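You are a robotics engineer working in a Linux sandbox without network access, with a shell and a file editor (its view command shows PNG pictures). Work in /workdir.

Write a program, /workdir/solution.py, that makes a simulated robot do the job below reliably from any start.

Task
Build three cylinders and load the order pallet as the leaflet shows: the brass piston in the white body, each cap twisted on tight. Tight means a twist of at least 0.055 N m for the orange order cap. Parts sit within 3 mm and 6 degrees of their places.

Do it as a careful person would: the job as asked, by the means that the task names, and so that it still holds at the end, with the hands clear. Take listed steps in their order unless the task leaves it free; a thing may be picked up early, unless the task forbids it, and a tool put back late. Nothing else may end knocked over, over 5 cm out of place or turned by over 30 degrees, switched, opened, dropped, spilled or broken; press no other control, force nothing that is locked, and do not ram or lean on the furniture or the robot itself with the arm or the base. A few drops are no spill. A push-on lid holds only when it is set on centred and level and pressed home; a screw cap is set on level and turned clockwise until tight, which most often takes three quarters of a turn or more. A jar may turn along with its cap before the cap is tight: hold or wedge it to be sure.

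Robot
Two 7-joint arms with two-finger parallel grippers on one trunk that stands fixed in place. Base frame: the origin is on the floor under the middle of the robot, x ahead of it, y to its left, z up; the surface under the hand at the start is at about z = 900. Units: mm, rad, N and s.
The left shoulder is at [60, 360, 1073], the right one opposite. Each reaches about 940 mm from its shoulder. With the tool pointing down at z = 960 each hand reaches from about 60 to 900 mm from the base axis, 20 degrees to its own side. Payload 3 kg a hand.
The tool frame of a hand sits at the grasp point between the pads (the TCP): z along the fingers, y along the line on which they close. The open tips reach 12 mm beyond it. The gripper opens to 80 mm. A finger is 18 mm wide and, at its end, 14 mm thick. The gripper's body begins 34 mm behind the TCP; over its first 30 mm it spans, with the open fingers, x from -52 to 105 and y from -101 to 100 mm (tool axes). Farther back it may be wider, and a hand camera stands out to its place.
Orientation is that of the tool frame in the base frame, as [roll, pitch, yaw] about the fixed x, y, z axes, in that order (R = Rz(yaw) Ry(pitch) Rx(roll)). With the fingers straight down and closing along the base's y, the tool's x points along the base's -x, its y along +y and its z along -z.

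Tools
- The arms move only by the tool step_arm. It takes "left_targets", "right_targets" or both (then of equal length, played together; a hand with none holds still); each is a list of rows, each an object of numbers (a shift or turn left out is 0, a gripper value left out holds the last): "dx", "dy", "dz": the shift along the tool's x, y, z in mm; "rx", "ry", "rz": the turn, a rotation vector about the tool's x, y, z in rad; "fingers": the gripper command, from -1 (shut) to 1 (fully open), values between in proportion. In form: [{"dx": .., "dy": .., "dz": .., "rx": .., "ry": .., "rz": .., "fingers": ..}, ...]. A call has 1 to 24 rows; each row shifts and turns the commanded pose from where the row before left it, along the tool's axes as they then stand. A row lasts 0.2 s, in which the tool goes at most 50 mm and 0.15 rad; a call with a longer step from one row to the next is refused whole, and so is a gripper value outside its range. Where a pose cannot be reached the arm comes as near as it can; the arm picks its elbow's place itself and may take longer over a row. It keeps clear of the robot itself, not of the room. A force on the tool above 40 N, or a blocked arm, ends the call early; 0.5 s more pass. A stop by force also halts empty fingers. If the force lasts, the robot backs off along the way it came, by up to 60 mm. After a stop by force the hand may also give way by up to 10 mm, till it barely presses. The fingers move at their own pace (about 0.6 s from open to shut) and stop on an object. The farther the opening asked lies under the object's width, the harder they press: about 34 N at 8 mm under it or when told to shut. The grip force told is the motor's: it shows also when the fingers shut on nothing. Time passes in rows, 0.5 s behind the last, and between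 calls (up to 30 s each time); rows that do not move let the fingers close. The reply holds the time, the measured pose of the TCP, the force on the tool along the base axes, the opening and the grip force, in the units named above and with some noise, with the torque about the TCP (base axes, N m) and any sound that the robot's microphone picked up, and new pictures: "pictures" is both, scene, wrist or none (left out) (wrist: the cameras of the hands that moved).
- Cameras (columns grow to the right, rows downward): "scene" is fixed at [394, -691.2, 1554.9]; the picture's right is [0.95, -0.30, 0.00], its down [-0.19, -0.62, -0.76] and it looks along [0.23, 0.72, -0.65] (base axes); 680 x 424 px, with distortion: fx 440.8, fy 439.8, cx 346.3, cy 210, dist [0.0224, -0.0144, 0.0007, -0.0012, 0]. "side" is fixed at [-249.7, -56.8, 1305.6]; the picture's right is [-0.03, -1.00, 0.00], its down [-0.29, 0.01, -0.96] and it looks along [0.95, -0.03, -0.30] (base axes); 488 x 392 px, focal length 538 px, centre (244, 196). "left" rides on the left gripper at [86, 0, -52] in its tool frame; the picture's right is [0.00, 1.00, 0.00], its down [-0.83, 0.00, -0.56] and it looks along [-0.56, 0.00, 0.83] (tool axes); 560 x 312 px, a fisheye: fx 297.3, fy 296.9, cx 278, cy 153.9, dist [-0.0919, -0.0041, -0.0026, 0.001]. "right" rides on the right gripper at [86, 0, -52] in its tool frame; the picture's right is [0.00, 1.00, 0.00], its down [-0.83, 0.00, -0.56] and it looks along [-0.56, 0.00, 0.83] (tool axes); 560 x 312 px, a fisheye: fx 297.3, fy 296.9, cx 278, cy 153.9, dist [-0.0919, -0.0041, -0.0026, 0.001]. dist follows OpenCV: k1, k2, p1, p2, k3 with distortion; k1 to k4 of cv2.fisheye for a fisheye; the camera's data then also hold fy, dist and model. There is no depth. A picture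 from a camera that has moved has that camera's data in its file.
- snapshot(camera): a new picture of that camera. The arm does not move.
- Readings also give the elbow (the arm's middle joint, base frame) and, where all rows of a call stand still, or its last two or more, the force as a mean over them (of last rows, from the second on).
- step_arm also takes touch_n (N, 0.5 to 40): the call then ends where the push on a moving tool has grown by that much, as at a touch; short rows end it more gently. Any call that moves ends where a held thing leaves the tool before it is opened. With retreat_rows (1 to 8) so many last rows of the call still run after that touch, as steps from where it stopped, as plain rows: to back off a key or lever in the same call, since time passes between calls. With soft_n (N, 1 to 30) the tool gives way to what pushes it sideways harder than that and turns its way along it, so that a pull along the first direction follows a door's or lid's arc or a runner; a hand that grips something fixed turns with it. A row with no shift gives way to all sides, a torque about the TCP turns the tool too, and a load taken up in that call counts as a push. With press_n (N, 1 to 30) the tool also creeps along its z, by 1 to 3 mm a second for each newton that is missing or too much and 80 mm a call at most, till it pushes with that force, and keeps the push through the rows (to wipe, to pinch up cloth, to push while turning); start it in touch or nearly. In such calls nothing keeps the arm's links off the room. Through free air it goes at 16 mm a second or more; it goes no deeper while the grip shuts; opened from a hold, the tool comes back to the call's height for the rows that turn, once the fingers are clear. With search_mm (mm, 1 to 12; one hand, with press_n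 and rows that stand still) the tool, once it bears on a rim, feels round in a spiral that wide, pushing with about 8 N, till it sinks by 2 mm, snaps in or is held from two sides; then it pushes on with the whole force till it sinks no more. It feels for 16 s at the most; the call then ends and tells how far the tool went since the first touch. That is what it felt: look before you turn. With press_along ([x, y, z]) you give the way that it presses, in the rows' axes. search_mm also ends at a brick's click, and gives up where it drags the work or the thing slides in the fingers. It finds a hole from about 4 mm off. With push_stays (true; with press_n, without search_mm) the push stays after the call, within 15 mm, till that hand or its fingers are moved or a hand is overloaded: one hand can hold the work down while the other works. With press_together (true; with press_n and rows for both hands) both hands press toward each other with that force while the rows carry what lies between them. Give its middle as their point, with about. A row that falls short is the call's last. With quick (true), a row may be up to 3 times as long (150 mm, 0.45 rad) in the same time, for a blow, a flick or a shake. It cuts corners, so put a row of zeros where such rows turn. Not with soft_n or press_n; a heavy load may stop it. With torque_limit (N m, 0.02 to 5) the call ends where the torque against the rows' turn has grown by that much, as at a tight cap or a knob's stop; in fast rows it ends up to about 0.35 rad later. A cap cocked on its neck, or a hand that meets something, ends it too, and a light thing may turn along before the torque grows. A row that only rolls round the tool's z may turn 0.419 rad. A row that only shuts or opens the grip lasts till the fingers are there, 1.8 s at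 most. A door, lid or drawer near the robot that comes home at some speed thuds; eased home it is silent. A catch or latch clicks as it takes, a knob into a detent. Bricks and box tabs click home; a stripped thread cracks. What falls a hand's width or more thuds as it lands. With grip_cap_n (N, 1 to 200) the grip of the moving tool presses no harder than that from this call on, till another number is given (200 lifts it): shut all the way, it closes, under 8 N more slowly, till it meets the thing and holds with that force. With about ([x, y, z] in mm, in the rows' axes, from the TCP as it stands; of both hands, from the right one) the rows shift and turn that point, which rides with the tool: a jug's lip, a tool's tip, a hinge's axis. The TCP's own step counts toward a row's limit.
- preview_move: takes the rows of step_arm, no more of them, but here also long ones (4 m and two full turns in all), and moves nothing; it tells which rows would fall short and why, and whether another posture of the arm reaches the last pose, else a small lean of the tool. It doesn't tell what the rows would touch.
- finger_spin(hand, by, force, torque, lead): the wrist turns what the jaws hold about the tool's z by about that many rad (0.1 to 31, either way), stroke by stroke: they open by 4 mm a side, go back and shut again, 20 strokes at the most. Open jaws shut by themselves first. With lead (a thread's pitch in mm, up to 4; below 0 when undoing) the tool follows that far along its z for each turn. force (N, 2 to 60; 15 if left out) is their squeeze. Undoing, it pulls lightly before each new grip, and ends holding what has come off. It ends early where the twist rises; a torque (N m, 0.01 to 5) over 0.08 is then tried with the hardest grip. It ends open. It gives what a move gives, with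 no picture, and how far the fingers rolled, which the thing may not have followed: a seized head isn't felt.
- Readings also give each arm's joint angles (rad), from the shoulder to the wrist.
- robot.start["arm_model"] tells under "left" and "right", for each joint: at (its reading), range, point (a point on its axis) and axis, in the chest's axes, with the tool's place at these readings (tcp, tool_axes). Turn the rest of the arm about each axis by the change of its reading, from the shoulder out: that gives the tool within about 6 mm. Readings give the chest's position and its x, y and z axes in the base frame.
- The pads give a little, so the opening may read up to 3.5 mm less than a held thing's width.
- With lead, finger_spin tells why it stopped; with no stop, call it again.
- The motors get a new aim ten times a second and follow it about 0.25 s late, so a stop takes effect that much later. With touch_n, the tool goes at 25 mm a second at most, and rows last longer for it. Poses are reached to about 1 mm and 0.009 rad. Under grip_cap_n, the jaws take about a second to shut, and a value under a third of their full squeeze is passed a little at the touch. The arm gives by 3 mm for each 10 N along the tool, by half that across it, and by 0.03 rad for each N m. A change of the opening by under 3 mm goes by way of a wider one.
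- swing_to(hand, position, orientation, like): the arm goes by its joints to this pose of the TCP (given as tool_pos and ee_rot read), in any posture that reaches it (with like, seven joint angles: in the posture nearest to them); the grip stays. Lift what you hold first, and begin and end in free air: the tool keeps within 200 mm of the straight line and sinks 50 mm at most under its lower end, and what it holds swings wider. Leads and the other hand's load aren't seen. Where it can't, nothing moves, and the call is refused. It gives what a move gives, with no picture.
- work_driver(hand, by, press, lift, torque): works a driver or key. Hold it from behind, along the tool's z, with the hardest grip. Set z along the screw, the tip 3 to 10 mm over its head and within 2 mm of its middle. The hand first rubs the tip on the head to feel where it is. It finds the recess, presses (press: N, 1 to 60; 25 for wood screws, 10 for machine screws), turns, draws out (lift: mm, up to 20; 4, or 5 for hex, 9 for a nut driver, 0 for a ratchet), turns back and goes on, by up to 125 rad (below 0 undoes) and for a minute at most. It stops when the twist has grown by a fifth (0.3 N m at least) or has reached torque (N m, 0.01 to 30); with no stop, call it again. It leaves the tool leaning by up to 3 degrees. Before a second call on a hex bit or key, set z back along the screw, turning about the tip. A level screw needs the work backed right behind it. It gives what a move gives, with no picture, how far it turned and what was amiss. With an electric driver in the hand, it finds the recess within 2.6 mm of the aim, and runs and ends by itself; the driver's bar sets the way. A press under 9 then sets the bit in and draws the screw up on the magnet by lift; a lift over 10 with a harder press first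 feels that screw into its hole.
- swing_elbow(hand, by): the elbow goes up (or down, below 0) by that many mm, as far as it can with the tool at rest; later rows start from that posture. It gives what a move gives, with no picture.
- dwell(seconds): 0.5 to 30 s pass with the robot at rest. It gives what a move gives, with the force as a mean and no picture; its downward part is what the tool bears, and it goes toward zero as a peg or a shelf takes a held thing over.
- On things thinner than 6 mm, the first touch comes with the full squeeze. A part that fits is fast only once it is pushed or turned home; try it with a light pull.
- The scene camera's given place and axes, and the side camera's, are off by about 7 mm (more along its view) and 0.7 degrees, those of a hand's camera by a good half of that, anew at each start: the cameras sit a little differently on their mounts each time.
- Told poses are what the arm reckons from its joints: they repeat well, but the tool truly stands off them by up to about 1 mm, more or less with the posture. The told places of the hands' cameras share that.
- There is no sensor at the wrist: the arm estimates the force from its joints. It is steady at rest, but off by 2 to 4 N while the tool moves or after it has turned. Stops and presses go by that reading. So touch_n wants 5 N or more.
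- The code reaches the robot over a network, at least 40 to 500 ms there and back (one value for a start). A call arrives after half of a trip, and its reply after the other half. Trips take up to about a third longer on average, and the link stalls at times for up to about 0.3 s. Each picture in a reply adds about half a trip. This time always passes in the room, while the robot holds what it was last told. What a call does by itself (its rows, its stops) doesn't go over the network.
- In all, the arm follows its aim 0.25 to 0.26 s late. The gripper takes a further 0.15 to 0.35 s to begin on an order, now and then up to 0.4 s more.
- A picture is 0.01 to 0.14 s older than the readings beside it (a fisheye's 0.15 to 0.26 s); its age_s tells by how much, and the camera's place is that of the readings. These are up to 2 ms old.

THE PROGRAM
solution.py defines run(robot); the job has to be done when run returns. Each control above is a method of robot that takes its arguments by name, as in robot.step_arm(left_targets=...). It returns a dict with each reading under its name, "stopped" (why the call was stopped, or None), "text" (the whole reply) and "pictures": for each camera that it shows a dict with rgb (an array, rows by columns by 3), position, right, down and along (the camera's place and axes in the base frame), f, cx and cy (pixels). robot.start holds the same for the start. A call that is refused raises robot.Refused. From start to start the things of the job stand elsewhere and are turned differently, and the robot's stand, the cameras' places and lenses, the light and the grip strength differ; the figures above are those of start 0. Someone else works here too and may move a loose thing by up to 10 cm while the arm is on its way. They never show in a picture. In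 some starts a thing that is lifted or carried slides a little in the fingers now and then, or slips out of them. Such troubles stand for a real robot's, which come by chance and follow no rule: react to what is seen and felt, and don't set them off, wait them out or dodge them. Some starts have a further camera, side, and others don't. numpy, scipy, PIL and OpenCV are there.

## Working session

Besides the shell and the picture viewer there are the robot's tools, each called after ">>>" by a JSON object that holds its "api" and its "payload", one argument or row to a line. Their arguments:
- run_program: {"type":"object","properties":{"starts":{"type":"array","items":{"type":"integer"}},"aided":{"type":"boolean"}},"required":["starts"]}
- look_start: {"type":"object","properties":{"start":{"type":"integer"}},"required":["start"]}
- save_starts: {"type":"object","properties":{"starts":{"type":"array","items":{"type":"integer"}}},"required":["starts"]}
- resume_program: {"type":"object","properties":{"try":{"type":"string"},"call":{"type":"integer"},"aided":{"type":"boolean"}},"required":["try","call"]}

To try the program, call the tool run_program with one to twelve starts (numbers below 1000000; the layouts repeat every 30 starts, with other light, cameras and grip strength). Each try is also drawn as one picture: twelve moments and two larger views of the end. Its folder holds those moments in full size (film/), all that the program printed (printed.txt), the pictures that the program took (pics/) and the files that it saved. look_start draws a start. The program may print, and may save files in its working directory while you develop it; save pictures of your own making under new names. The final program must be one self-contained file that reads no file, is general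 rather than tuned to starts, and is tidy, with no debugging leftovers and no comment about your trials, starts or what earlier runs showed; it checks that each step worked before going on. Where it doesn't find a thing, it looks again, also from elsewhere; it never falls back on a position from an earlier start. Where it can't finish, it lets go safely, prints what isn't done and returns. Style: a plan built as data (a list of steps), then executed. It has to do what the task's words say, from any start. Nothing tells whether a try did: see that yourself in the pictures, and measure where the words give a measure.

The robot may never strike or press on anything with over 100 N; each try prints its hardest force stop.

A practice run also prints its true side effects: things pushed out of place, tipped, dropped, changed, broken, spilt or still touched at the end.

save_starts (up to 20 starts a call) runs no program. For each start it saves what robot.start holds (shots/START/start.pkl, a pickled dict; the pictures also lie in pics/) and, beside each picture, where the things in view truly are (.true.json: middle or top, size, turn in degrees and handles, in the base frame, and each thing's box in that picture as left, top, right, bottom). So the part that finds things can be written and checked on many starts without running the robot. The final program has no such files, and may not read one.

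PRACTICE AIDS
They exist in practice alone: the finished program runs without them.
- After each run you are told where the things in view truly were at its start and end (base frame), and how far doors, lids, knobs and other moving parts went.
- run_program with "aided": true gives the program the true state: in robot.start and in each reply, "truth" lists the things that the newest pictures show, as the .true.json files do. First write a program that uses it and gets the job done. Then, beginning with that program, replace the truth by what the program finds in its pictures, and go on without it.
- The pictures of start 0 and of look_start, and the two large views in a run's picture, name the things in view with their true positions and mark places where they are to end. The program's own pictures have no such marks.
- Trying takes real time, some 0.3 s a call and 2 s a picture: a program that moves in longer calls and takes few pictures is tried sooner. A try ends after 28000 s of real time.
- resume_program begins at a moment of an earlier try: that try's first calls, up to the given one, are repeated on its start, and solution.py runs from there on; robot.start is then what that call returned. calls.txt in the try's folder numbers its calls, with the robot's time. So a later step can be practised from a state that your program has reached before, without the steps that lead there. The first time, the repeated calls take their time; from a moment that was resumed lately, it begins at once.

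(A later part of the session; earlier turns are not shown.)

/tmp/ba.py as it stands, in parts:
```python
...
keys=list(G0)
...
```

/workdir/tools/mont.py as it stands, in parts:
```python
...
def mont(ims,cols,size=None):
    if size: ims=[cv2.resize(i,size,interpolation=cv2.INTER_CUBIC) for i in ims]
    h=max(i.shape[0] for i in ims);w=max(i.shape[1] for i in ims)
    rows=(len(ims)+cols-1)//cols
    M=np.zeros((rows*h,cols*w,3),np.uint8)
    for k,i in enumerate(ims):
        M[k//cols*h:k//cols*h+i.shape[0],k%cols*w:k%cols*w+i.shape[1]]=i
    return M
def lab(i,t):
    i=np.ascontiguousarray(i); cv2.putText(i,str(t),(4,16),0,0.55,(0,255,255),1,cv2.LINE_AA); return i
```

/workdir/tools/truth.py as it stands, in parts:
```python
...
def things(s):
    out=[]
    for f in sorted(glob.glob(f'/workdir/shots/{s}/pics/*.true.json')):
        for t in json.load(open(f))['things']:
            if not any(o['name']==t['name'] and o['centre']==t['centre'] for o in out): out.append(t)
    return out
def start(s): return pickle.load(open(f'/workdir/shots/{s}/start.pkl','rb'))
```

View /tmp/a.png

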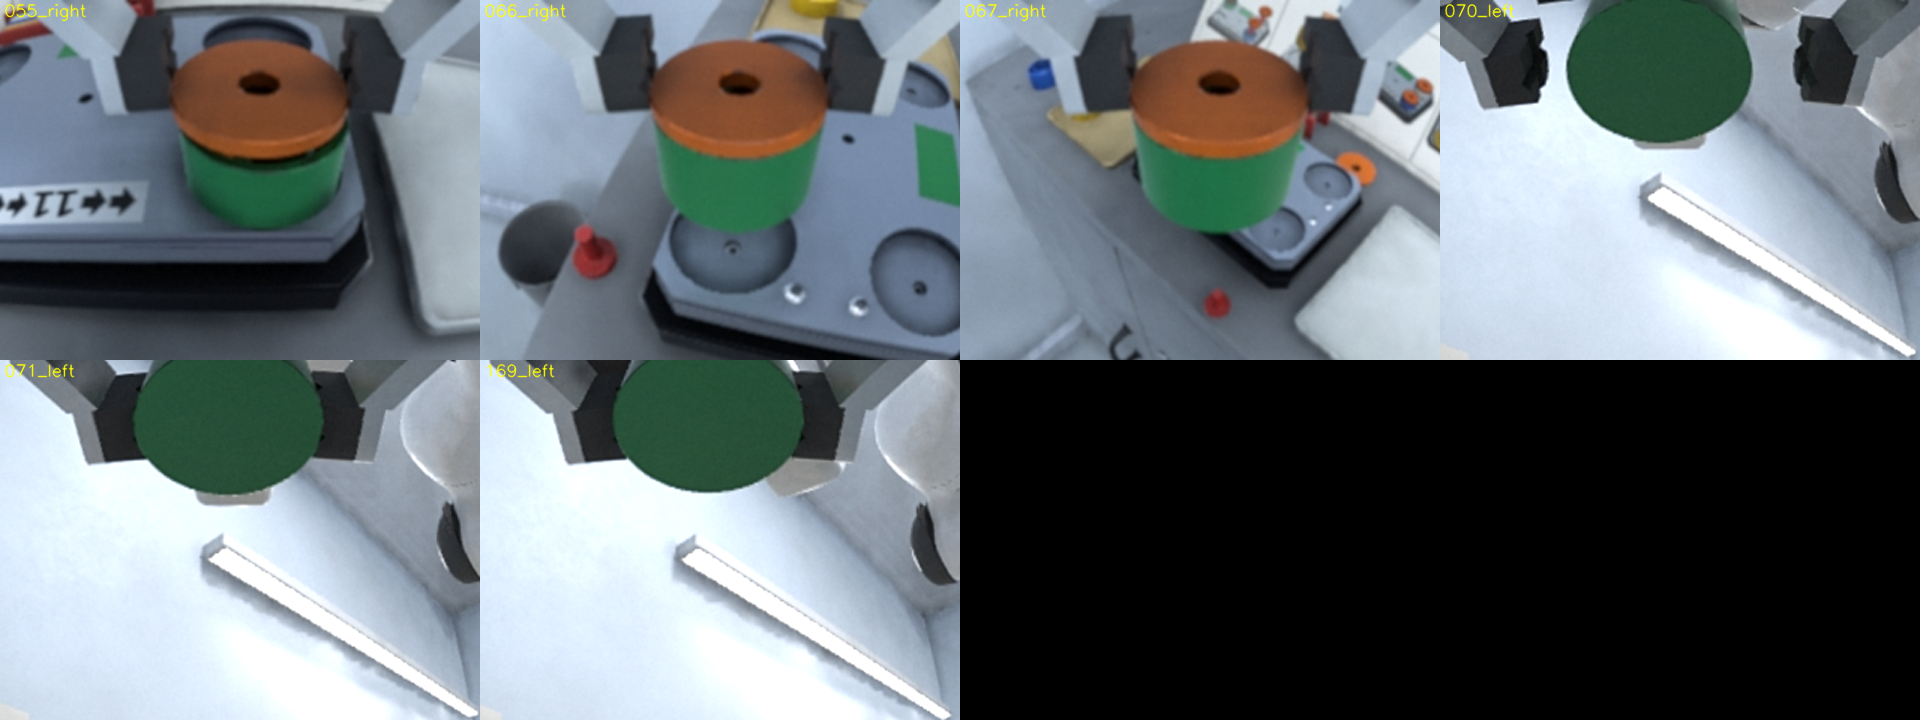

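```bash
cd /workdir; ls; ls exp tools runs; cat exp/base.py exp/base2.py; cat tools/cam.py tools/truth.py tools/mont.py tools/show.py
```

```text
exp
pics
runs
shots
solution.py
start0
tools
exp:
base.py
base2.py
e1.py
e2.py
e3.py
e4.py
e5.py
e6.py
e7.py

runs:
003_start16
004_start0
005_start0
006_start0
007_start0
008_start0
009_start0
010_start0
011_start0
012_start0

tools:
cam.py
mont.py
show.py
stats.py
truth.py
import math, pickle, time
import numpy as np, cv2
from scipy.spatial.transform import Rotation as Rot
np.set_printoptions(precision=2, suppress=True)
def down(yaw, tilt=0.0, roll=0.0):
    """yaw: heading the camera looks along; tilt>0 swings the fingers forward"""
    return Rot.from_euler('z',yaw).as_matrix() @ Rot.from_euler('y',-tilt).as_matrix() @ Rot.from_euler('x',roll).as_matrix() @ np.diag([-1.,1,-1])
class Bot:
    def __init__(s, robot):
        s.r=robot; s.last=robot.start; s.log=[]
    def pose(s,h):
        return np.array(s.last[h+'_tool_pos'],float), Rot.from_euler('xyz',s.last[h+'_ee_rot']).as_matrix()
    def do(s,name,**k):
        r=getattr(s.r,name)(**k)
        if 'left_tool_pos' in r: s.last=r
        s.log.append((name,k,{a:b for a,b in r.items() if a!='pictures'}))
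        if r.get('stopped'): print('STOPPED',r['stopped'])
        return r
    def rows(s,h,p,R,step=40,turn=0.14,fingers=None):
        p0,R0=s.pose(h); p=np.array(p,float)
        if R is None: R=R0
        rv=Rot.from_matrix(R0.T@R).as_rotvec()
        n=max(1,math.ceil(max(np.linalg.norm(p-p0)/step,np.linalg.norm(rv)/turn)))
        out=[]
        for i in range(n):
            Ri=R0@Rot.from_rotvec(rv*i/n).as_matrix()
            d=Ri.T@(p-p0)/n
            r=dict(zip(('dx','dy','dz','rx','ry','rz'),map(float,[*d,*(rv/n)])))
            if fingers is not None: r['fingers']=fingers
            out.append(r)
        return out
    def go(s,h,p,R=None,step=40,turn=0.14,fingers=None,pic=None,still=0,say=True,**k):
        rows=s.rows(h,p,R,step,turn,fingers)+[{}]*still
        while rows:
            part,rows=rows[:24],rows[24:]
            kk=dict(k)
            if pic and not rows: kk['pictures']=pic
            r=s.do('step_arm',**{h+'_targets':part},**kk)
            if r['stopped']: break
        if say: s.say(h,p,R)
        return r
    def say(s,h,p=None,R=None,tag=''):
        q,Q=s.pose(h); L=s.last
        print(tag,f"t={L['clock']:.1f}",h,q,'err',None if p is None else q-p, None if R is None else np.round(Rot.from_matrix(Q@R.T).as_rotvec(),3).tolist(),'F',L[h+'_contact_force'],'T',L[h+'_ft_torque'],'w',L[h+'_gripper_width'],'g',L[h+'_grip_force'])
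    def grip(s,h,w,**k):
        r=s.do('step_arm',**{h+'_targets':[{'fingers':max(-1,min(1,w/40-1))}]},**k); s.say(h,tag='grip'); return r
    def save(s):
        pickle.dump(s.log,open('log.pkl','wb'))
        print('\n'*3000)
class Bot2(Bot):
    def __init__(s,robot):
        super().__init__(robot); s.cmd={h:list(Bot.pose(s,h)) for h in('left','right')}; s.var={h:1. for h in s.cmd}
    def meas(s,h): return Bot.pose(s,h)
    def pose(s,h): return s.cmd[h][0].copy(),s.cmd[h][1].copy()
    def do(s,name,**k):
        r=super().do(name,**k)
        if 'left_tool_pos' not in r: return r
        extra=[l for l in r['text'].split('\n') if not l.startswith(('left_','right_','chest','clock','left joints','right joints','pictures'))]
        if extra: print('   >>',name,extra)
        for h in s.cmd:
            rows=k.get(h+'_targets')
            if rows is None and k.get('hand')!=h: continue
            q,Q=s.meas(h)
            if rows is None or r['stopped'] or 'out of reach' in r['text'] or 'press_n' in k:
                s.cmd[h]=[q,Q]; s.var[h]=2.; continue
            p,R=s.cmd[h]
            for row in rows:
                p=p+R@np.array([row.get(a,0) for a in('dx','dy','dz')]);R=R@Rot.from_rotvec([row.get(a,0) for a in('rx','ry','rz')]).as_matrix()
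            if np.linalg.norm(p-s.cmd[h][0])>3 and np.linalg.norm(r[h+'_contact_force'])<6:
                g=s.var[h]/(s.var[h]+1); s.var[h]=s.var[h]*(1-g)+0.02
                p=p+g*(q-p); R=R@Rot.from_rotvec(g*Rot.from_matrix(R.T@Q).as_rotvec()).as_matrix()
            s.cmd[h]=[p,R]
        return r
    def say(s,h,p=None,R=None,tag=''):
        q,Q=s.meas(h); L=s.last
        print(tag,f"#{len(s.log)} t={L['clock']:.1f}",h[0],q,'' if p is None else np.round(q-p,1),'yaw %.3f'%math.atan2(-Q[1,0],-Q[0,0]),'F',L[h+'_contact_force'],'T',L[h+'_ft_torque'],'w',L[h+'_gripper_width'],'g',L[h+'_grip_force'])
    def truth(s,*names):
        T=s.last.get('truth',[]); T=T['things'] if isinstance(T,dict) else T
        for t in T:
            if any(n in t['name'] for n in names) and np.hypot(t['centre'][0]-s.last[s.h+'_tool_pos'][0],t['centre'][1]-s.last[s.h+'_tool_pos'][1])<30: print('     T',{k:v for k,v in t.items() if k not in('size','box')})
import json,numpy as np,cv2,math
from scipy.spatial.transform import Rotation as Rot
np.set_printoptions(precision=2, suppress=True,linewidth=160)
def load(f):
    f=f[:-4] if f.endswith('.png') else f
    d=json.load(open(f+'.json')); d['rgb']=cv2.imread(f+'.png')[...,::-1].copy(); return d
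def axes(d):
    R=np.array([d['right'],d['down'],d['along']],float).T
    U,_,V=np.linalg.svd(R); return U@V
def projc(d,q):
    r=np.hypot(q[...,0],q[...,1])+1e-12
    if d.get('model')=='fisheye':
        t=np.arctan2(r,q[...,2]);k=d['dist'];t2=t*t
        s=t*(1+t2*(k[0]+t2*(k[1]+t2*(k[2]+t2*k[3]))))/r
        x,y=q[...,0]*s,q[...,1]*s
    else:
        x,y=q[...,0]/q[...,2],q[...,1]/q[...,2]
        if 'dist' in d:
            k1,k2,p1,p2,k3=d['dist'];r2=x*x+y*y;s=1+r2*(k1+r2*(k2+r2*k3))
            x,y=x*s+2*p1*x*y+p2*(r2+2*x*x),y*s+p1*(r2+2*y*y)+2*p2*x*y
    return np.stack([d['f']*x+d['cx'],d.get('fy',d['f'])*y+d['cy']],-1)
def proj(d,P,corr=None):
    R=axes(d);c=np.array(d['position'],float)
    if corr is not None:
        c=c+R@corr[:3]; R=R@Rot.from_rotvec(corr[3:6]).as_matrix()
    return projc(d,(np.asarray(P,float)-c)@R)
def ortho(d,O,eu,ev,nu,nv,res,corr=None):
    """rows along -eu, columns along -ev"""
    U=(nu/2-np.arange(nu))*res;V=(nv/2-np.arange(nv))*res
    P=np.asarray(O,float)+U[:,None,None]*np.asarray(eu)+V[None,:,None]*np.asarray(ev)
    px=proj(d,P,corr).astype(np.float32)
    return cv2.remap(d['rgb'],px[...,0],px[...,1],cv2.INTER_CUBIC)
import json,glob,pickle,numpy as np
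def things(s):
    out=[]
    for f in sorted(glob.glob(f'/workdir/shots/{s}/pics/*.true.json')):
        for t in json.load(open(f))['things']:
            if not any(o['name']==t['name'] and o['centre']==t['centre'] for o in out): out.append(t)
    return out
def start(s): return pickle.load(open(f'/workdir/shots/{s}/start.pkl','rb'))
import cv2,sys,numpy as np,os
def mont(ims,cols,size=None):
    if size: ims=[cv2.resize(i,size,interpolation=cv2.INTER_CUBIC) for i in ims]
    h=max(i.shape[0] for i in ims);w=max(i.shape[1] for i in ims)
    rows=(len(ims)+cols-1)//cols
    M=np.zeros((rows*h,cols*w,3),np.uint8)
    for k,i in enumerate(ims):
        M[k//cols*h:k//cols*h+i.shape[0],k%cols*w:k%cols*w+i.shape[1]]=i
    return M
def lab(i,t):
    i=np.ascontiguousarray(i); cv2.putText(i,str(t),(4,16),0,0.55,(0,255,255),1,cv2.LINE_AA); return i
import sys,glob;sys.path.insert(0,'/workdir/tools')
from mont import *
# show.py run first last [cols] [x0 x1 y0 y1 scale]
r=sorted(glob.glob(f'/workdir/runs/{sys.argv[1]}*'))[0];a,b=int(sys.argv[2]),int(sys.argv[3])
cols=int(sys.argv[4]) if len(sys.argv)>4 else 6
x0,x1,y0,y1,s=map(float,sys.argv[5:10]) if len(sys.argv)>5 else (150,410,0,240,1.2)
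fs=[f for f in sorted(glob.glob(r+'/pics/*t.png'),key=lambda f:int(os.path.basename(f).split('_')[0])) if a<=int(os.path.basename(f).split('_')[0])<=b]
ims=[lab(cv2.resize(np.clip(cv2.imread(f)[::-1,::-1][int(y0):int(y1),int(x0):int(x1)]*1.35,0,255).astype(np.uint8),None,fx=s,fy=s,interpolation=cv2.INTER_CUBIC),os.path.basename(f)[:-4]) for f in fs]
cv2.imwrite('/tmp/a.png',mont(ims,cols));print(len(ims))
```

View /workdir/start0/pics/000_scene.png

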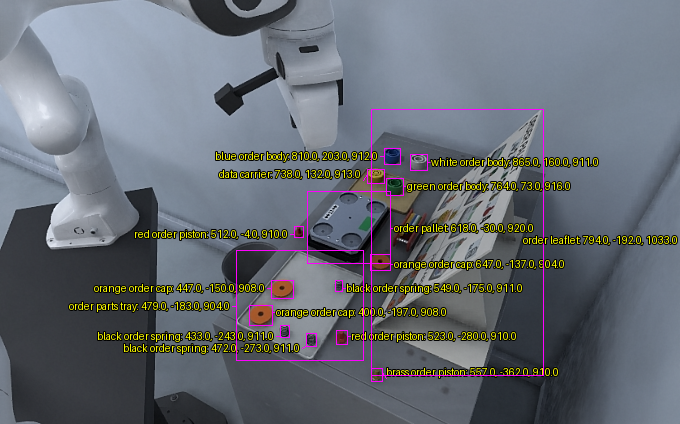

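```bash
cd /workdir; cat tools/stats.py; cat exp/e5.py; cat /tmp/ba.py; python3 -c "
import sys; sys.path.insert(0,'tools')
from truth import *
for t in things(0): print(t)
s=start(0); print(s.keys()); print(s['arm_model']); print(s['text'])
"
```

```text
import sys;sys.path.insert(0,'tools')
from truth import *
import cv2
img=np.full((1000,1500,3),255,np.uint8)
col={'green':(0,160,0),'blue':(255,0,0),'white':(160,160,160),'data':(0,220,220),'orange':(0,130,255),'red':(0,0,255),'brass':(0,130,130),'black':(0,0,0)}
def px(u,v): return (int(750-v*1.6),int(700-u*1.6))
for s in range(30):
    T=things(s);d=start(s)
    g=lambda n:([t for t in T if t['name']==n]+[None])[0]
    p=g('order pallet')
    if p is None: print(s,'no pallet',[(t['name'],t['centre'],t['yaw']) for t in T[13:]]);continue
    a=np.radians(p['yaw']+180);R=np.array([[np.cos(a),np.sin(a)],[-np.sin(a),np.cos(a)]])
    rel=lambda t:None if t is None else np.round(R@(np.array(t['centre'][:2])-p['centre'][:2]))
    print(s,p['centre'][:2],p['yaw'],'leaf',rel(g('order leaflet')),'hex',rel(g('hex key set')),'btray',rel(g('order body tray')),'ptray',rel(g('order parts tray')),'base',np.round(R@-np.array(p['centre'][:2])), 'tilts',{t['tilt'] for t in T})
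    for t in T:
        k=t['name'].split()[0];u,v=rel(t)
        if k in col: cv2.circle(img,px(u,v),int(t['size'][0]*.8),col[k],1,cv2.LINE_AA)
        else:
            cv2.polylines(img,[cv2.boxPoints((px(u,v),(t['size'][1]*1.6,t['size'][0]*1.6),-(t['yaw']-p['yaw']))).astype(int)],True,(200,100,200),1)
for u in range(-100,401,100): cv2.putText(img,str(u),(5,px(u,0)[1]),0,.5,0);
for v in range(-400,401,100): cv2.putText(img,str(v),(px(0,v)[0],990),0,.5,0);
cv2.imwrite('/tmp/a.png',img)
def run(robot):
    b=Bot2(robot)
    a=math.radians(-44.9)
    u=np.array([math.cos(a),math.sin(a),0]);v=np.array([-u[1],u[0],0]);z=np.array([0,0,1.])
    PAL={'right':np.array([619.18,-29.22,941.96]),'left':np.array([616.65,-28.7,939.7])}
    OFF={h:PAL[h]-[618,-30,940.7] for h in PAL}
    def pick(h,c,tip,w,R):
        b.h=h;c=np.array([c[0],c[1],tip+12.])+OFF[h]
        b.go(h,[c[0],c[1],1010],R,fingers=w/40-1,say=False); b.go(h,c+30*z,R,say=False); b.go(h,c,R,step=15,pic='wrist',still=1); b.grip(h,0,pictures='wrist'); b.go(h,[c[0],c[1],1010],R,pic='wrist',still=1); b.truth('order','data')
    def place(h,U,V,tip,w,R):
        c=PAL[h]+u*U+v*V; c[2]=tip+12+OFF[h][2]
        b.go(h,[c[0],c[1],1010],R,say=False); b.go(h,c+20*z,R,pic='wrist',still=1); b.go(h,c,R,step=2,touch_n=6,pic='wrist'); b.truth('order','data')
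        if w: b.grip(h,w); b.go(h,c+30*z,R,pic='wrist',still=1); b.truth('order','data'); b.go(h,[c[0],c[1],1010],R,say=False)
    b.go('right',[400,-350,1200],down(0))
    R=down(a)
    pick('left',[764,73],904+12,56,R); place('left',-32.9,-57.35,934.5+12-1.5,50,R)
    b.go('left',[450,330,1200],down(0))
    pick('right',[523,-280],900+14,30,R); place('right',-32.9,-57.35,960.5,14,R)
    pick('right',[549,-175],904+8,30,R); place('right',-32.9,-57.35,960.5,22,R)
    pick('right',[447,-150],904+4.5,56,R); place('right',-32.9,-57.35,958,0,R)
    b.save()
import sys,glob;sys.path.insert(0,'tools')
from cam import *; from mont import *
from scipy.optimize import least_squares
from scipy.ndimage import gaussian_filter1d
run=sys.argv[1]
views=[]
for f in sorted(glob.glob(run+'/pics/0[1-9]*t.png')):
    d=load(f); d['hand']=0 if 'right' in f else 1; d['name']=f[-13:-4]; d['f32']=d['rgb'].astype(np.float32); views.append(d)
G0=dict(pu=34,pv=58.7,pr=20.9,hu=57,hv=85,g0=30,g1=50,gl=22.5,gr=-22.5,w0=-53,w1=-39.5,wl=25,wr=-29,cr=2.5,ou=0,ov=0)
keys=list(G0)
def model(g):
    P=[];N=[];K=[]
    def circ(u,v,r,n,kind):
        t=np.arange(n)*2*np.pi/n;d=np.stack([np.cos(t),np.sin(t)],1);P.append([u,v]+r*d);N.append(d);K.extend([kind]*n)
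    def seg(a,b,n,nr,kind):
        t=np.linspace(.12,.88,n)[:,None];P.append(np.array(a)*(1-t)+np.array(b)*t);N.append(np.tile(nr,(n,1)));K.extend([kind]*n)
    def rect(u0,u1,v0,v1,kind,n=10):
        seg((u0,v0),(u0,v1),2*n,(-1,0),kind);seg((u1,v0),(u1,v1),2*n,(1,0),kind);seg((u0,v0),(u1,v0),n,(0,-1),kind);seg((u0,v1),(u1,v1),n,(0,1),kind)
    for su in(1,-1):
        for sv in(1,-1): circ(su*g['pu'],sv*g['pv'],g['pr'],48,0)
    rect(g['g0'],g['g1'],g['gr'],g['gl'],1);rect(g['w0'],g['w1'],g['wr'],g['wl'],2)
    circ(g['ou'],g['ov'],g['cr'],12,3)
    rect(-g['hu'],g['hu'],-g['hv'],g['hv'],4)
    return np.vstack(P),np.vstack(N).astype(float),np.array(K)
def world(x,P,h,vec=False):
    c,s=np.cos(x[3]),np.sin(x[3]);Q=np.stack([c*P[:,0]-s*P[:,1],s*P[:,0]+c*P[:,1],0*P[:,0]],1)
    return Q if vec else Q+x[:3]+(x[16:19] if h else 0)
x=np.r_[618,-30,940.5,-np.pi/4,np.zeros(15),[G0[k] for k in keys]]
def meas(x,L):
    P,N,K=model(dict(zip(keys,x[19:])));out=[]
    for d in views:
        h=d['hand'];co=x[4+6*h:10+6*h];W=world(x,P,h);Nw=world(x,N,h,True)
        px=proj(d,W,co);T=proj(d,W+np.cross([0,0,1],Nw)*.1,co)-px;n=np.stack([T[:,1],-T[:,0]],1);n/=np.linalg.norm(n,axis=1)[:,None]
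        n*=np.sign(((proj(d,W+Nw*.1,co)-px)*n).sum(1))[:,None]
        s=np.arange(-L-2,L+2.01,.25);S=(px[:,None]+s[None,:,None]*n[:,None]).astype(np.float32)
        c=cv2.remap(d['f32'],S[...,0],S[...,1],cv2.INTER_CUBIC)
        lum=c.mean(2);f=np.where((K==1)[:,None],c[...,0]+c[...,2]-c[...,1],np.where((K==2)[:,None],-lum,lum))
        g=gaussian_filter1d(f,2.5,axis=1,order=1)*4; g[K==4]=np.abs(g[K==4]);g[:,:8]=0;g[:,-8:]=0
        i=g.argmax(1).clip(1,len(s)-2);r=np.arange(len(i));a,b,cc=g[r,i-1],g[r,i],g[r,i+1]
        off=s[i]+.25*(a-cc)/(2*(a-2*b+cc)-1e-9)
        ok=(b>2)&(abs(off)<L-.3)&(px[:,0]>L+20)&(px[:,0]<540-L)&(px[:,1]>L+2)&(px[:,1]<310-L)&~((px[:,1]>225)&(abs(abs(px[:,0]-278)-160)<60))
        out.append((ok,px+n*off[:,None],n))
    return out
def res(x,M,free):
    P,N,K=model(dict(zip(keys,x[19:])))
    return [((proj(d,world(x,P,d['hand']),x[4+6*d['hand']:10+6*d['hand']])-q)*n).sum(1)[ok] for d,(ok,q,n) in zip(views,M)]
x[4:7]=[-4,0,0]
best=None
for h in (0,1):
    b=[]
    for dx in np.arange(-6,6.1,2):
        for dy in np.arange(-6,6.1,2):
            y=x.copy();y[4+6*h:6+6*h]=dx,dy;vs=views;views=[d for d in vs if d['hand']==h][:6:2];M=meas(y,4);b.append((sum((abs(r)<2).sum() for r in res(y,M,0)),dx,dy));views=vs
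    print(max(b));x[4+6*h:6+6*h]=max(b)[1:]
for L,free in((8,16),(5,19),(3,len(x)),(2,len(x)),(2,len(x))):
    M=meas(x,L)
    def F(y): return np.concatenate(res(np.r_[y,x[free:]],M,0))
    r=least_squares(F,x[:free],loss='cauchy',f_scale=.3*L/2,x_scale='jac',max_nfev=15);x[:free]=r.x
    print(L,np.median(abs(r.fun)),len(r.fun))
print(x[:3],np.degrees(x[3]),'\nright',x[4:7],np.degrees(x[7:10]),'\nleft',x[10:13],np.degrees(x[13:16]),x[16:19]);print({k:round(float(v),2) for k,v in zip(keys,x[19:])})
P,N,K=model(dict(zip(keys,x[19:])))
for d,(ok,q,n),r0 in zip(views,M,res(x,M,0)):
    co=x[4+6*d['hand']:10+6*d['hand']]
    def F(y):
        xx=x.copy();xx[:4]+=y*[1,1,1,.001];return ((proj(d,world(xx,P,d['hand']),co)-q)*n).sum(1)[ok]
    r=least_squares(F,np.zeros(4),loss='cauchy',f_scale=.3)
    print(d['name'],'%.2f %.2f'%(np.median(abs(r0)),np.median(abs(r.fun))),r.x,[round(float(np.median(r.fun[K[ok]==k])),2) for k in range(5) if (K[ok]==k).any()])
np.save('/tmp/x.npy',x)
{'name': 'green order body', 'centre': [764.0, 73.0, 916.0], 'size': [40.0, 40.0, 25.0], 'yaw': 47.0, 'tilt': 0, 'foot_top_z': [904.0, 929.0], 'box': [127, 167, 151, 194]}
{'name': 'red order piston', 'centre': [512.0, -4.0, 910.0], 'size': [20.0, 20.0, 21.0], 'yaw': -92.0, 'tilt': 0, 'foot_top_z': [900.0, 921.0], 'box': [69, 44, 84, 60]}
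{'name': 'black order spring', 'centre': [433.0, -243.0, 911.0], 'size': [15.0, 15.0, 14.0], 'yaw': -142.0, 'tilt': 0, 'foot_top_z': [904.0, 918.0], 'box': [5, 39, 14, 52]}
{'name': 'white order body', 'centre': [865.0, 160.0, 911.0], 'size': [40.0, 40.0, 22.0], 'yaw': 42.0, 'tilt': 0, 'foot_top_z': [900.0, 922.0], 'box': [181, 209, 205, 232]}
{'name': 'brass order piston', 'centre': [557.0, -362.0, 910.0], 'size': [16.0, 16.0, 21.0], 'yaw': 174.0, 'tilt': 0, 'foot_top_z': [900.0, 921.0], 'box': [-4, 97, 3, 106]}
{'name': 'black order spring', 'centre': [472.0, -273.0, 911.0], 'size': [15.0, 15.0, 14.0], 'yaw': 51.0, 'tilt': 0, 'foot_top_z': [904.0, 918.0], 'box': [2, 59, 10, 71]}
{'name': 'blue order body', 'centre': [810.0, 203.0, 912.0], 'size': [40.0, 40.0, 25.0], 'yaw': -99.0, 'tilt': 0, 'foot_top_z': [900.0, 925.0], 'box': [198, 188, 221, 215]}
{'name': 'red order piston', 'centre': [523.0, -280.0, 910.0], 'size': [20.0, 20.0, 21.0], 'yaw': 92.0, 'tilt': 0, 'foot_top_z': [900.0, 921.0], 'box': [4, 78, 13, 90]}
{'name': 'black order spring', 'centre': [549.0, -175.0, 911.0], 'size': [15.0, 15.0, 14.0], 'yaw': -14.0, 'tilt': 0, 'foot_top_z': [904.0, 918.0], 'box': [24, 82, 33, 93]}
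{'name': 'data carrier', 'centre': [738.0, 132.0, 913.0], 'size': [40.0, 40.0, 18.0], 'yaw': -135.0, 'tilt': 0, 'foot_top_z': [904.0, 922.0], 'box': [151, 157, 176, 180]}
{'name': 'orange order cap', 'centre': [647.0, -137.0, 904.0], 'size': [40.0, 40.0, 8.0], 'yaw': -141.0, 'tilt': 0, 'foot_top_z': [900.0, 908.0], 'box': [43, 120, 56, 137]}
{'name': 'orange order cap', 'centre': [447.0, -150.0, 908.0], 'size': [40.0, 40.0, 8.0], 'yaw': 45.0, 'tilt': 0, 'foot_top_z': [904.0, 912.0], 'box': [19, 24, 38, 54]}
{'name': 'orange order cap', 'centre': [400.0, -197.0, 908.0], 'size': [40.0, 40.0, 8.0], 'yaw': 45.0, 'tilt': 0, 'foot_top_z': [904.0, 912.0], 'box': [8, 10, 28, 42]}
{'name': 'order parts tray', 'centre': [479.0, -183.0, 904.0], 'size': [200.0, 156.0, 9.0], 'yaw': -135.0, 'tilt': 0, 'foot_top_z': [900.0, 909.0], 'box': [-10, -36, 88, 121]}
{'name': 'order pallet', 'centre': [618.0, -30.0, 920.0], 'size': [122.0, 176.0, 41.0], 'yaw': 135.0, 'tilt': 0, 'foot_top_z': [900.0, 941.0], 'box': [36, 45, 129, 164]}
{'name': 'order leaflet', 'centre': [794.0, -192.0, 1033.0], 'size': [420.0, 193.0, 265.0], 'yaw': -135.0, 'tilt': 0, 'foot_top_z': [900.0, 1165.0], 'box': [-14, 80, 162, 348]}
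dict_keys(['stopped', 'text', 'clock', 'left_tool_pos', 'left_ee_rot', 'left_contact_force', 'left_ft_torque', 'left_gripper_width', 'left_grip_force', 'left_joint angles', 'left_elbow', 'right_tool_pos', 'right_ee_rot', 'right_contact_force', 'right_ft_torque', 'right_gripper_width', 'right_grip_force', 'right_joint angles', 'right_elbow', 'chest position', 'chest axes', 'pictures', 'arm_model'])
{'left': {'at': [-0.02147, -0.23946, 0.07208, 1.90555, 0.0171, 1.47411, 0.04625], 'range': [[-2.86234, 2.86234], [-1.72788, 1.72788], [-2.86234, 2.86234], [0.10472, 3.03687], [-2.86234, 2.86234], [-0.57596, 3.12414], [-3.64774, 2.07694]], 'point': [[60.0, 360.0, 0.0], [60.0, 360.0, 0.0], [-14.9, 358.4, 307.0], [65.1, 354.2, 326.5], [454.7, 334.5, 371.8], [454.7, 334.5, 371.8], [542.7, 330.4, 264.9]], 'axis': [[0.0, 0.0, -1.0], [-0.0215, 0.9998, 0.0], [0.2372, 0.0051, -0.9715], [0.0484, 0.9987, 0.0171], [-0.9943, 0.0466, 0.0958], [0.0468, 0.9989, 0.0], [-0.0008, 0.0, 1.0]], 'slides': [False, False, False, False, False, False, False], 'tcp': [542.8, 330.4, 164.9], 'tool_axes': [[-1.0, 0.0005, -0.0008], [0.0005, 1.0, 0.0], [0.0008, 0.0, -1.0]]}, 'right': {'at': [0.25621, -0.23283, 0.14224, 1.89595, 0.03211, 1.47637, 0.39113], 'range': [[-2.86234, 2.86234], [-1.72788, 1.72788], [-2.86234, 2.86234], [0.10472, 3.03687], [-2.86234, 2.86234], [-0.57596, 3.12414], [-3.64774, 2.07694]], 'point': [[60.0, -360.0, 0.0], [60.0, -360.0, 0.0], [-10.5, -378.5, 307.5], [63.4, -347.0, 326.3], [422.9, -195.6, 372.2], [422.9, -195.6, 372.2], [504.2, -162.1, 265.2]], 'axis': [[0.0, 0.0, 1.0], [-0.2535, 0.9673, 0.0], [-0.2232, -0.0585, 0.973], [-0.3844, 0.9226, -0.0327], [0.9202, 0.38, -0.0943], [-0.3818, 0.9243, -0.0007], [0.0001, -0.0007, -1.0]], 'slides': [False, False, False, False, False, False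, False], 'tcp': [504.2, -162.2, 165.2], 'tool_axes': [[-1.0, -0.0005, -0.0001], [-0.0005, 1.0, -0.0007], [0.0001, -0.0007, -1.0]]}}
clock: 0.0
left_tool_pos: [542.9, 330.3, 1237.9]
left_ee_rot: [3.142, 0.0, -3.141]
left_contact_force: [0.0, 0.0, 0.0]
left_ft_torque: [0.0, 0.0, 0.0]
left_gripper_width: 80.1
left_grip_force: 0.1
left_joint angles: [-0.021, -0.239, 0.072, 1.906, 0.017, 1.475, 0.047]
left_elbow: [64.9, 353.9, 1399.9]
right_tool_pos: [504.4, -162.2, 1238.2]
right_ee_rot: [3.141, 0.0, -3.141]
right_contact_force: [0.0, 0.0, 0.0]
right_ft_torque: [0.0, 0.0, 0.0]
right_gripper_width: 80.1
right_grip_force: 0.1
right_joint angles: [0.257, -0.232, 0.143, 1.895, 0.031, 1.477, 0.391]
right_elbow: [62.9, -347.1, 1399.0]
chest position: [0.1, 0.0, 1073.0]
chest axes: [[1.0, -0.0002, 0.0], [0.0002, 1.0, 0.0], [0.0, 0.0, 1.0]]
```

```bash
cd /workdir; ls runs/004_start0/pics runs/006_start0/pics runs/008_start0/pics | grep png | tr '\n' ' '; python3 - <<'E'
import sys; sys.path.insert(0,'tools')
from mont import *
ims=[]
for s in (0,1,2,3,4,5):
    for c in ('left','right'):
        ims.append(lab(cv2.imread(f'shots/{s}/pics/000_{c}.png')[::-1,::-1].copy(),f'{s} {c}'))
cv2.imwrite('/tmp/a.png',mont(ims,3))
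E
```

```text
000_left.png 000_right.png 000_scene.png 000_side.png 001_right.png 002_right.png 003_right.png 005_right.png 006_right.png 007_right.png 008_right.png 008_scene.png 009_right.png 010_right.png 011_right.png 014_right.png 015_right.png 017_right.png 019_right.png 021_right.png 022_right.png 025_right.png 026_right.png 028_right.png 030_right.png 032_right.png 033_right.png 037_left.png 037_scene.png 039_left.png 041_left.png 042_right.png 043_side.png 044_scene.png 000_left.png 000_right.png 000_scene.png 000_side.png 002_left.png 005_left.png 007_left.png 013_right.png 015_right.png 016_right.png 017_right.png 018_right.png 020_right.png 021_right.png 022_right.png 023_right.png 025_right.png 026_right.png 027_right.png 028_right.png 030_right.png 031_right.png 077_left.png 078_left.png 079_left.png 081_left.png 082_left.png 083_left.png 084_left.png 086_left.png 087_left.png 088_left.png 089_left.png 091_left.png 092_left.png 093_left.png 094_left.png 000_left.png 000_right.png 000_scene.png 000_side.png 002_left.png 003_left.png 005_left.png 007_left.png 009_left.png 010_left.png 013_left.png 014_left.png 015_left.png 018_left.png 019_left.png 020_left.png 025_right.png 026_right.png 030_right.png 031_right.png 035_right.png 036_right.png 040_right.png 041_right.png 
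```

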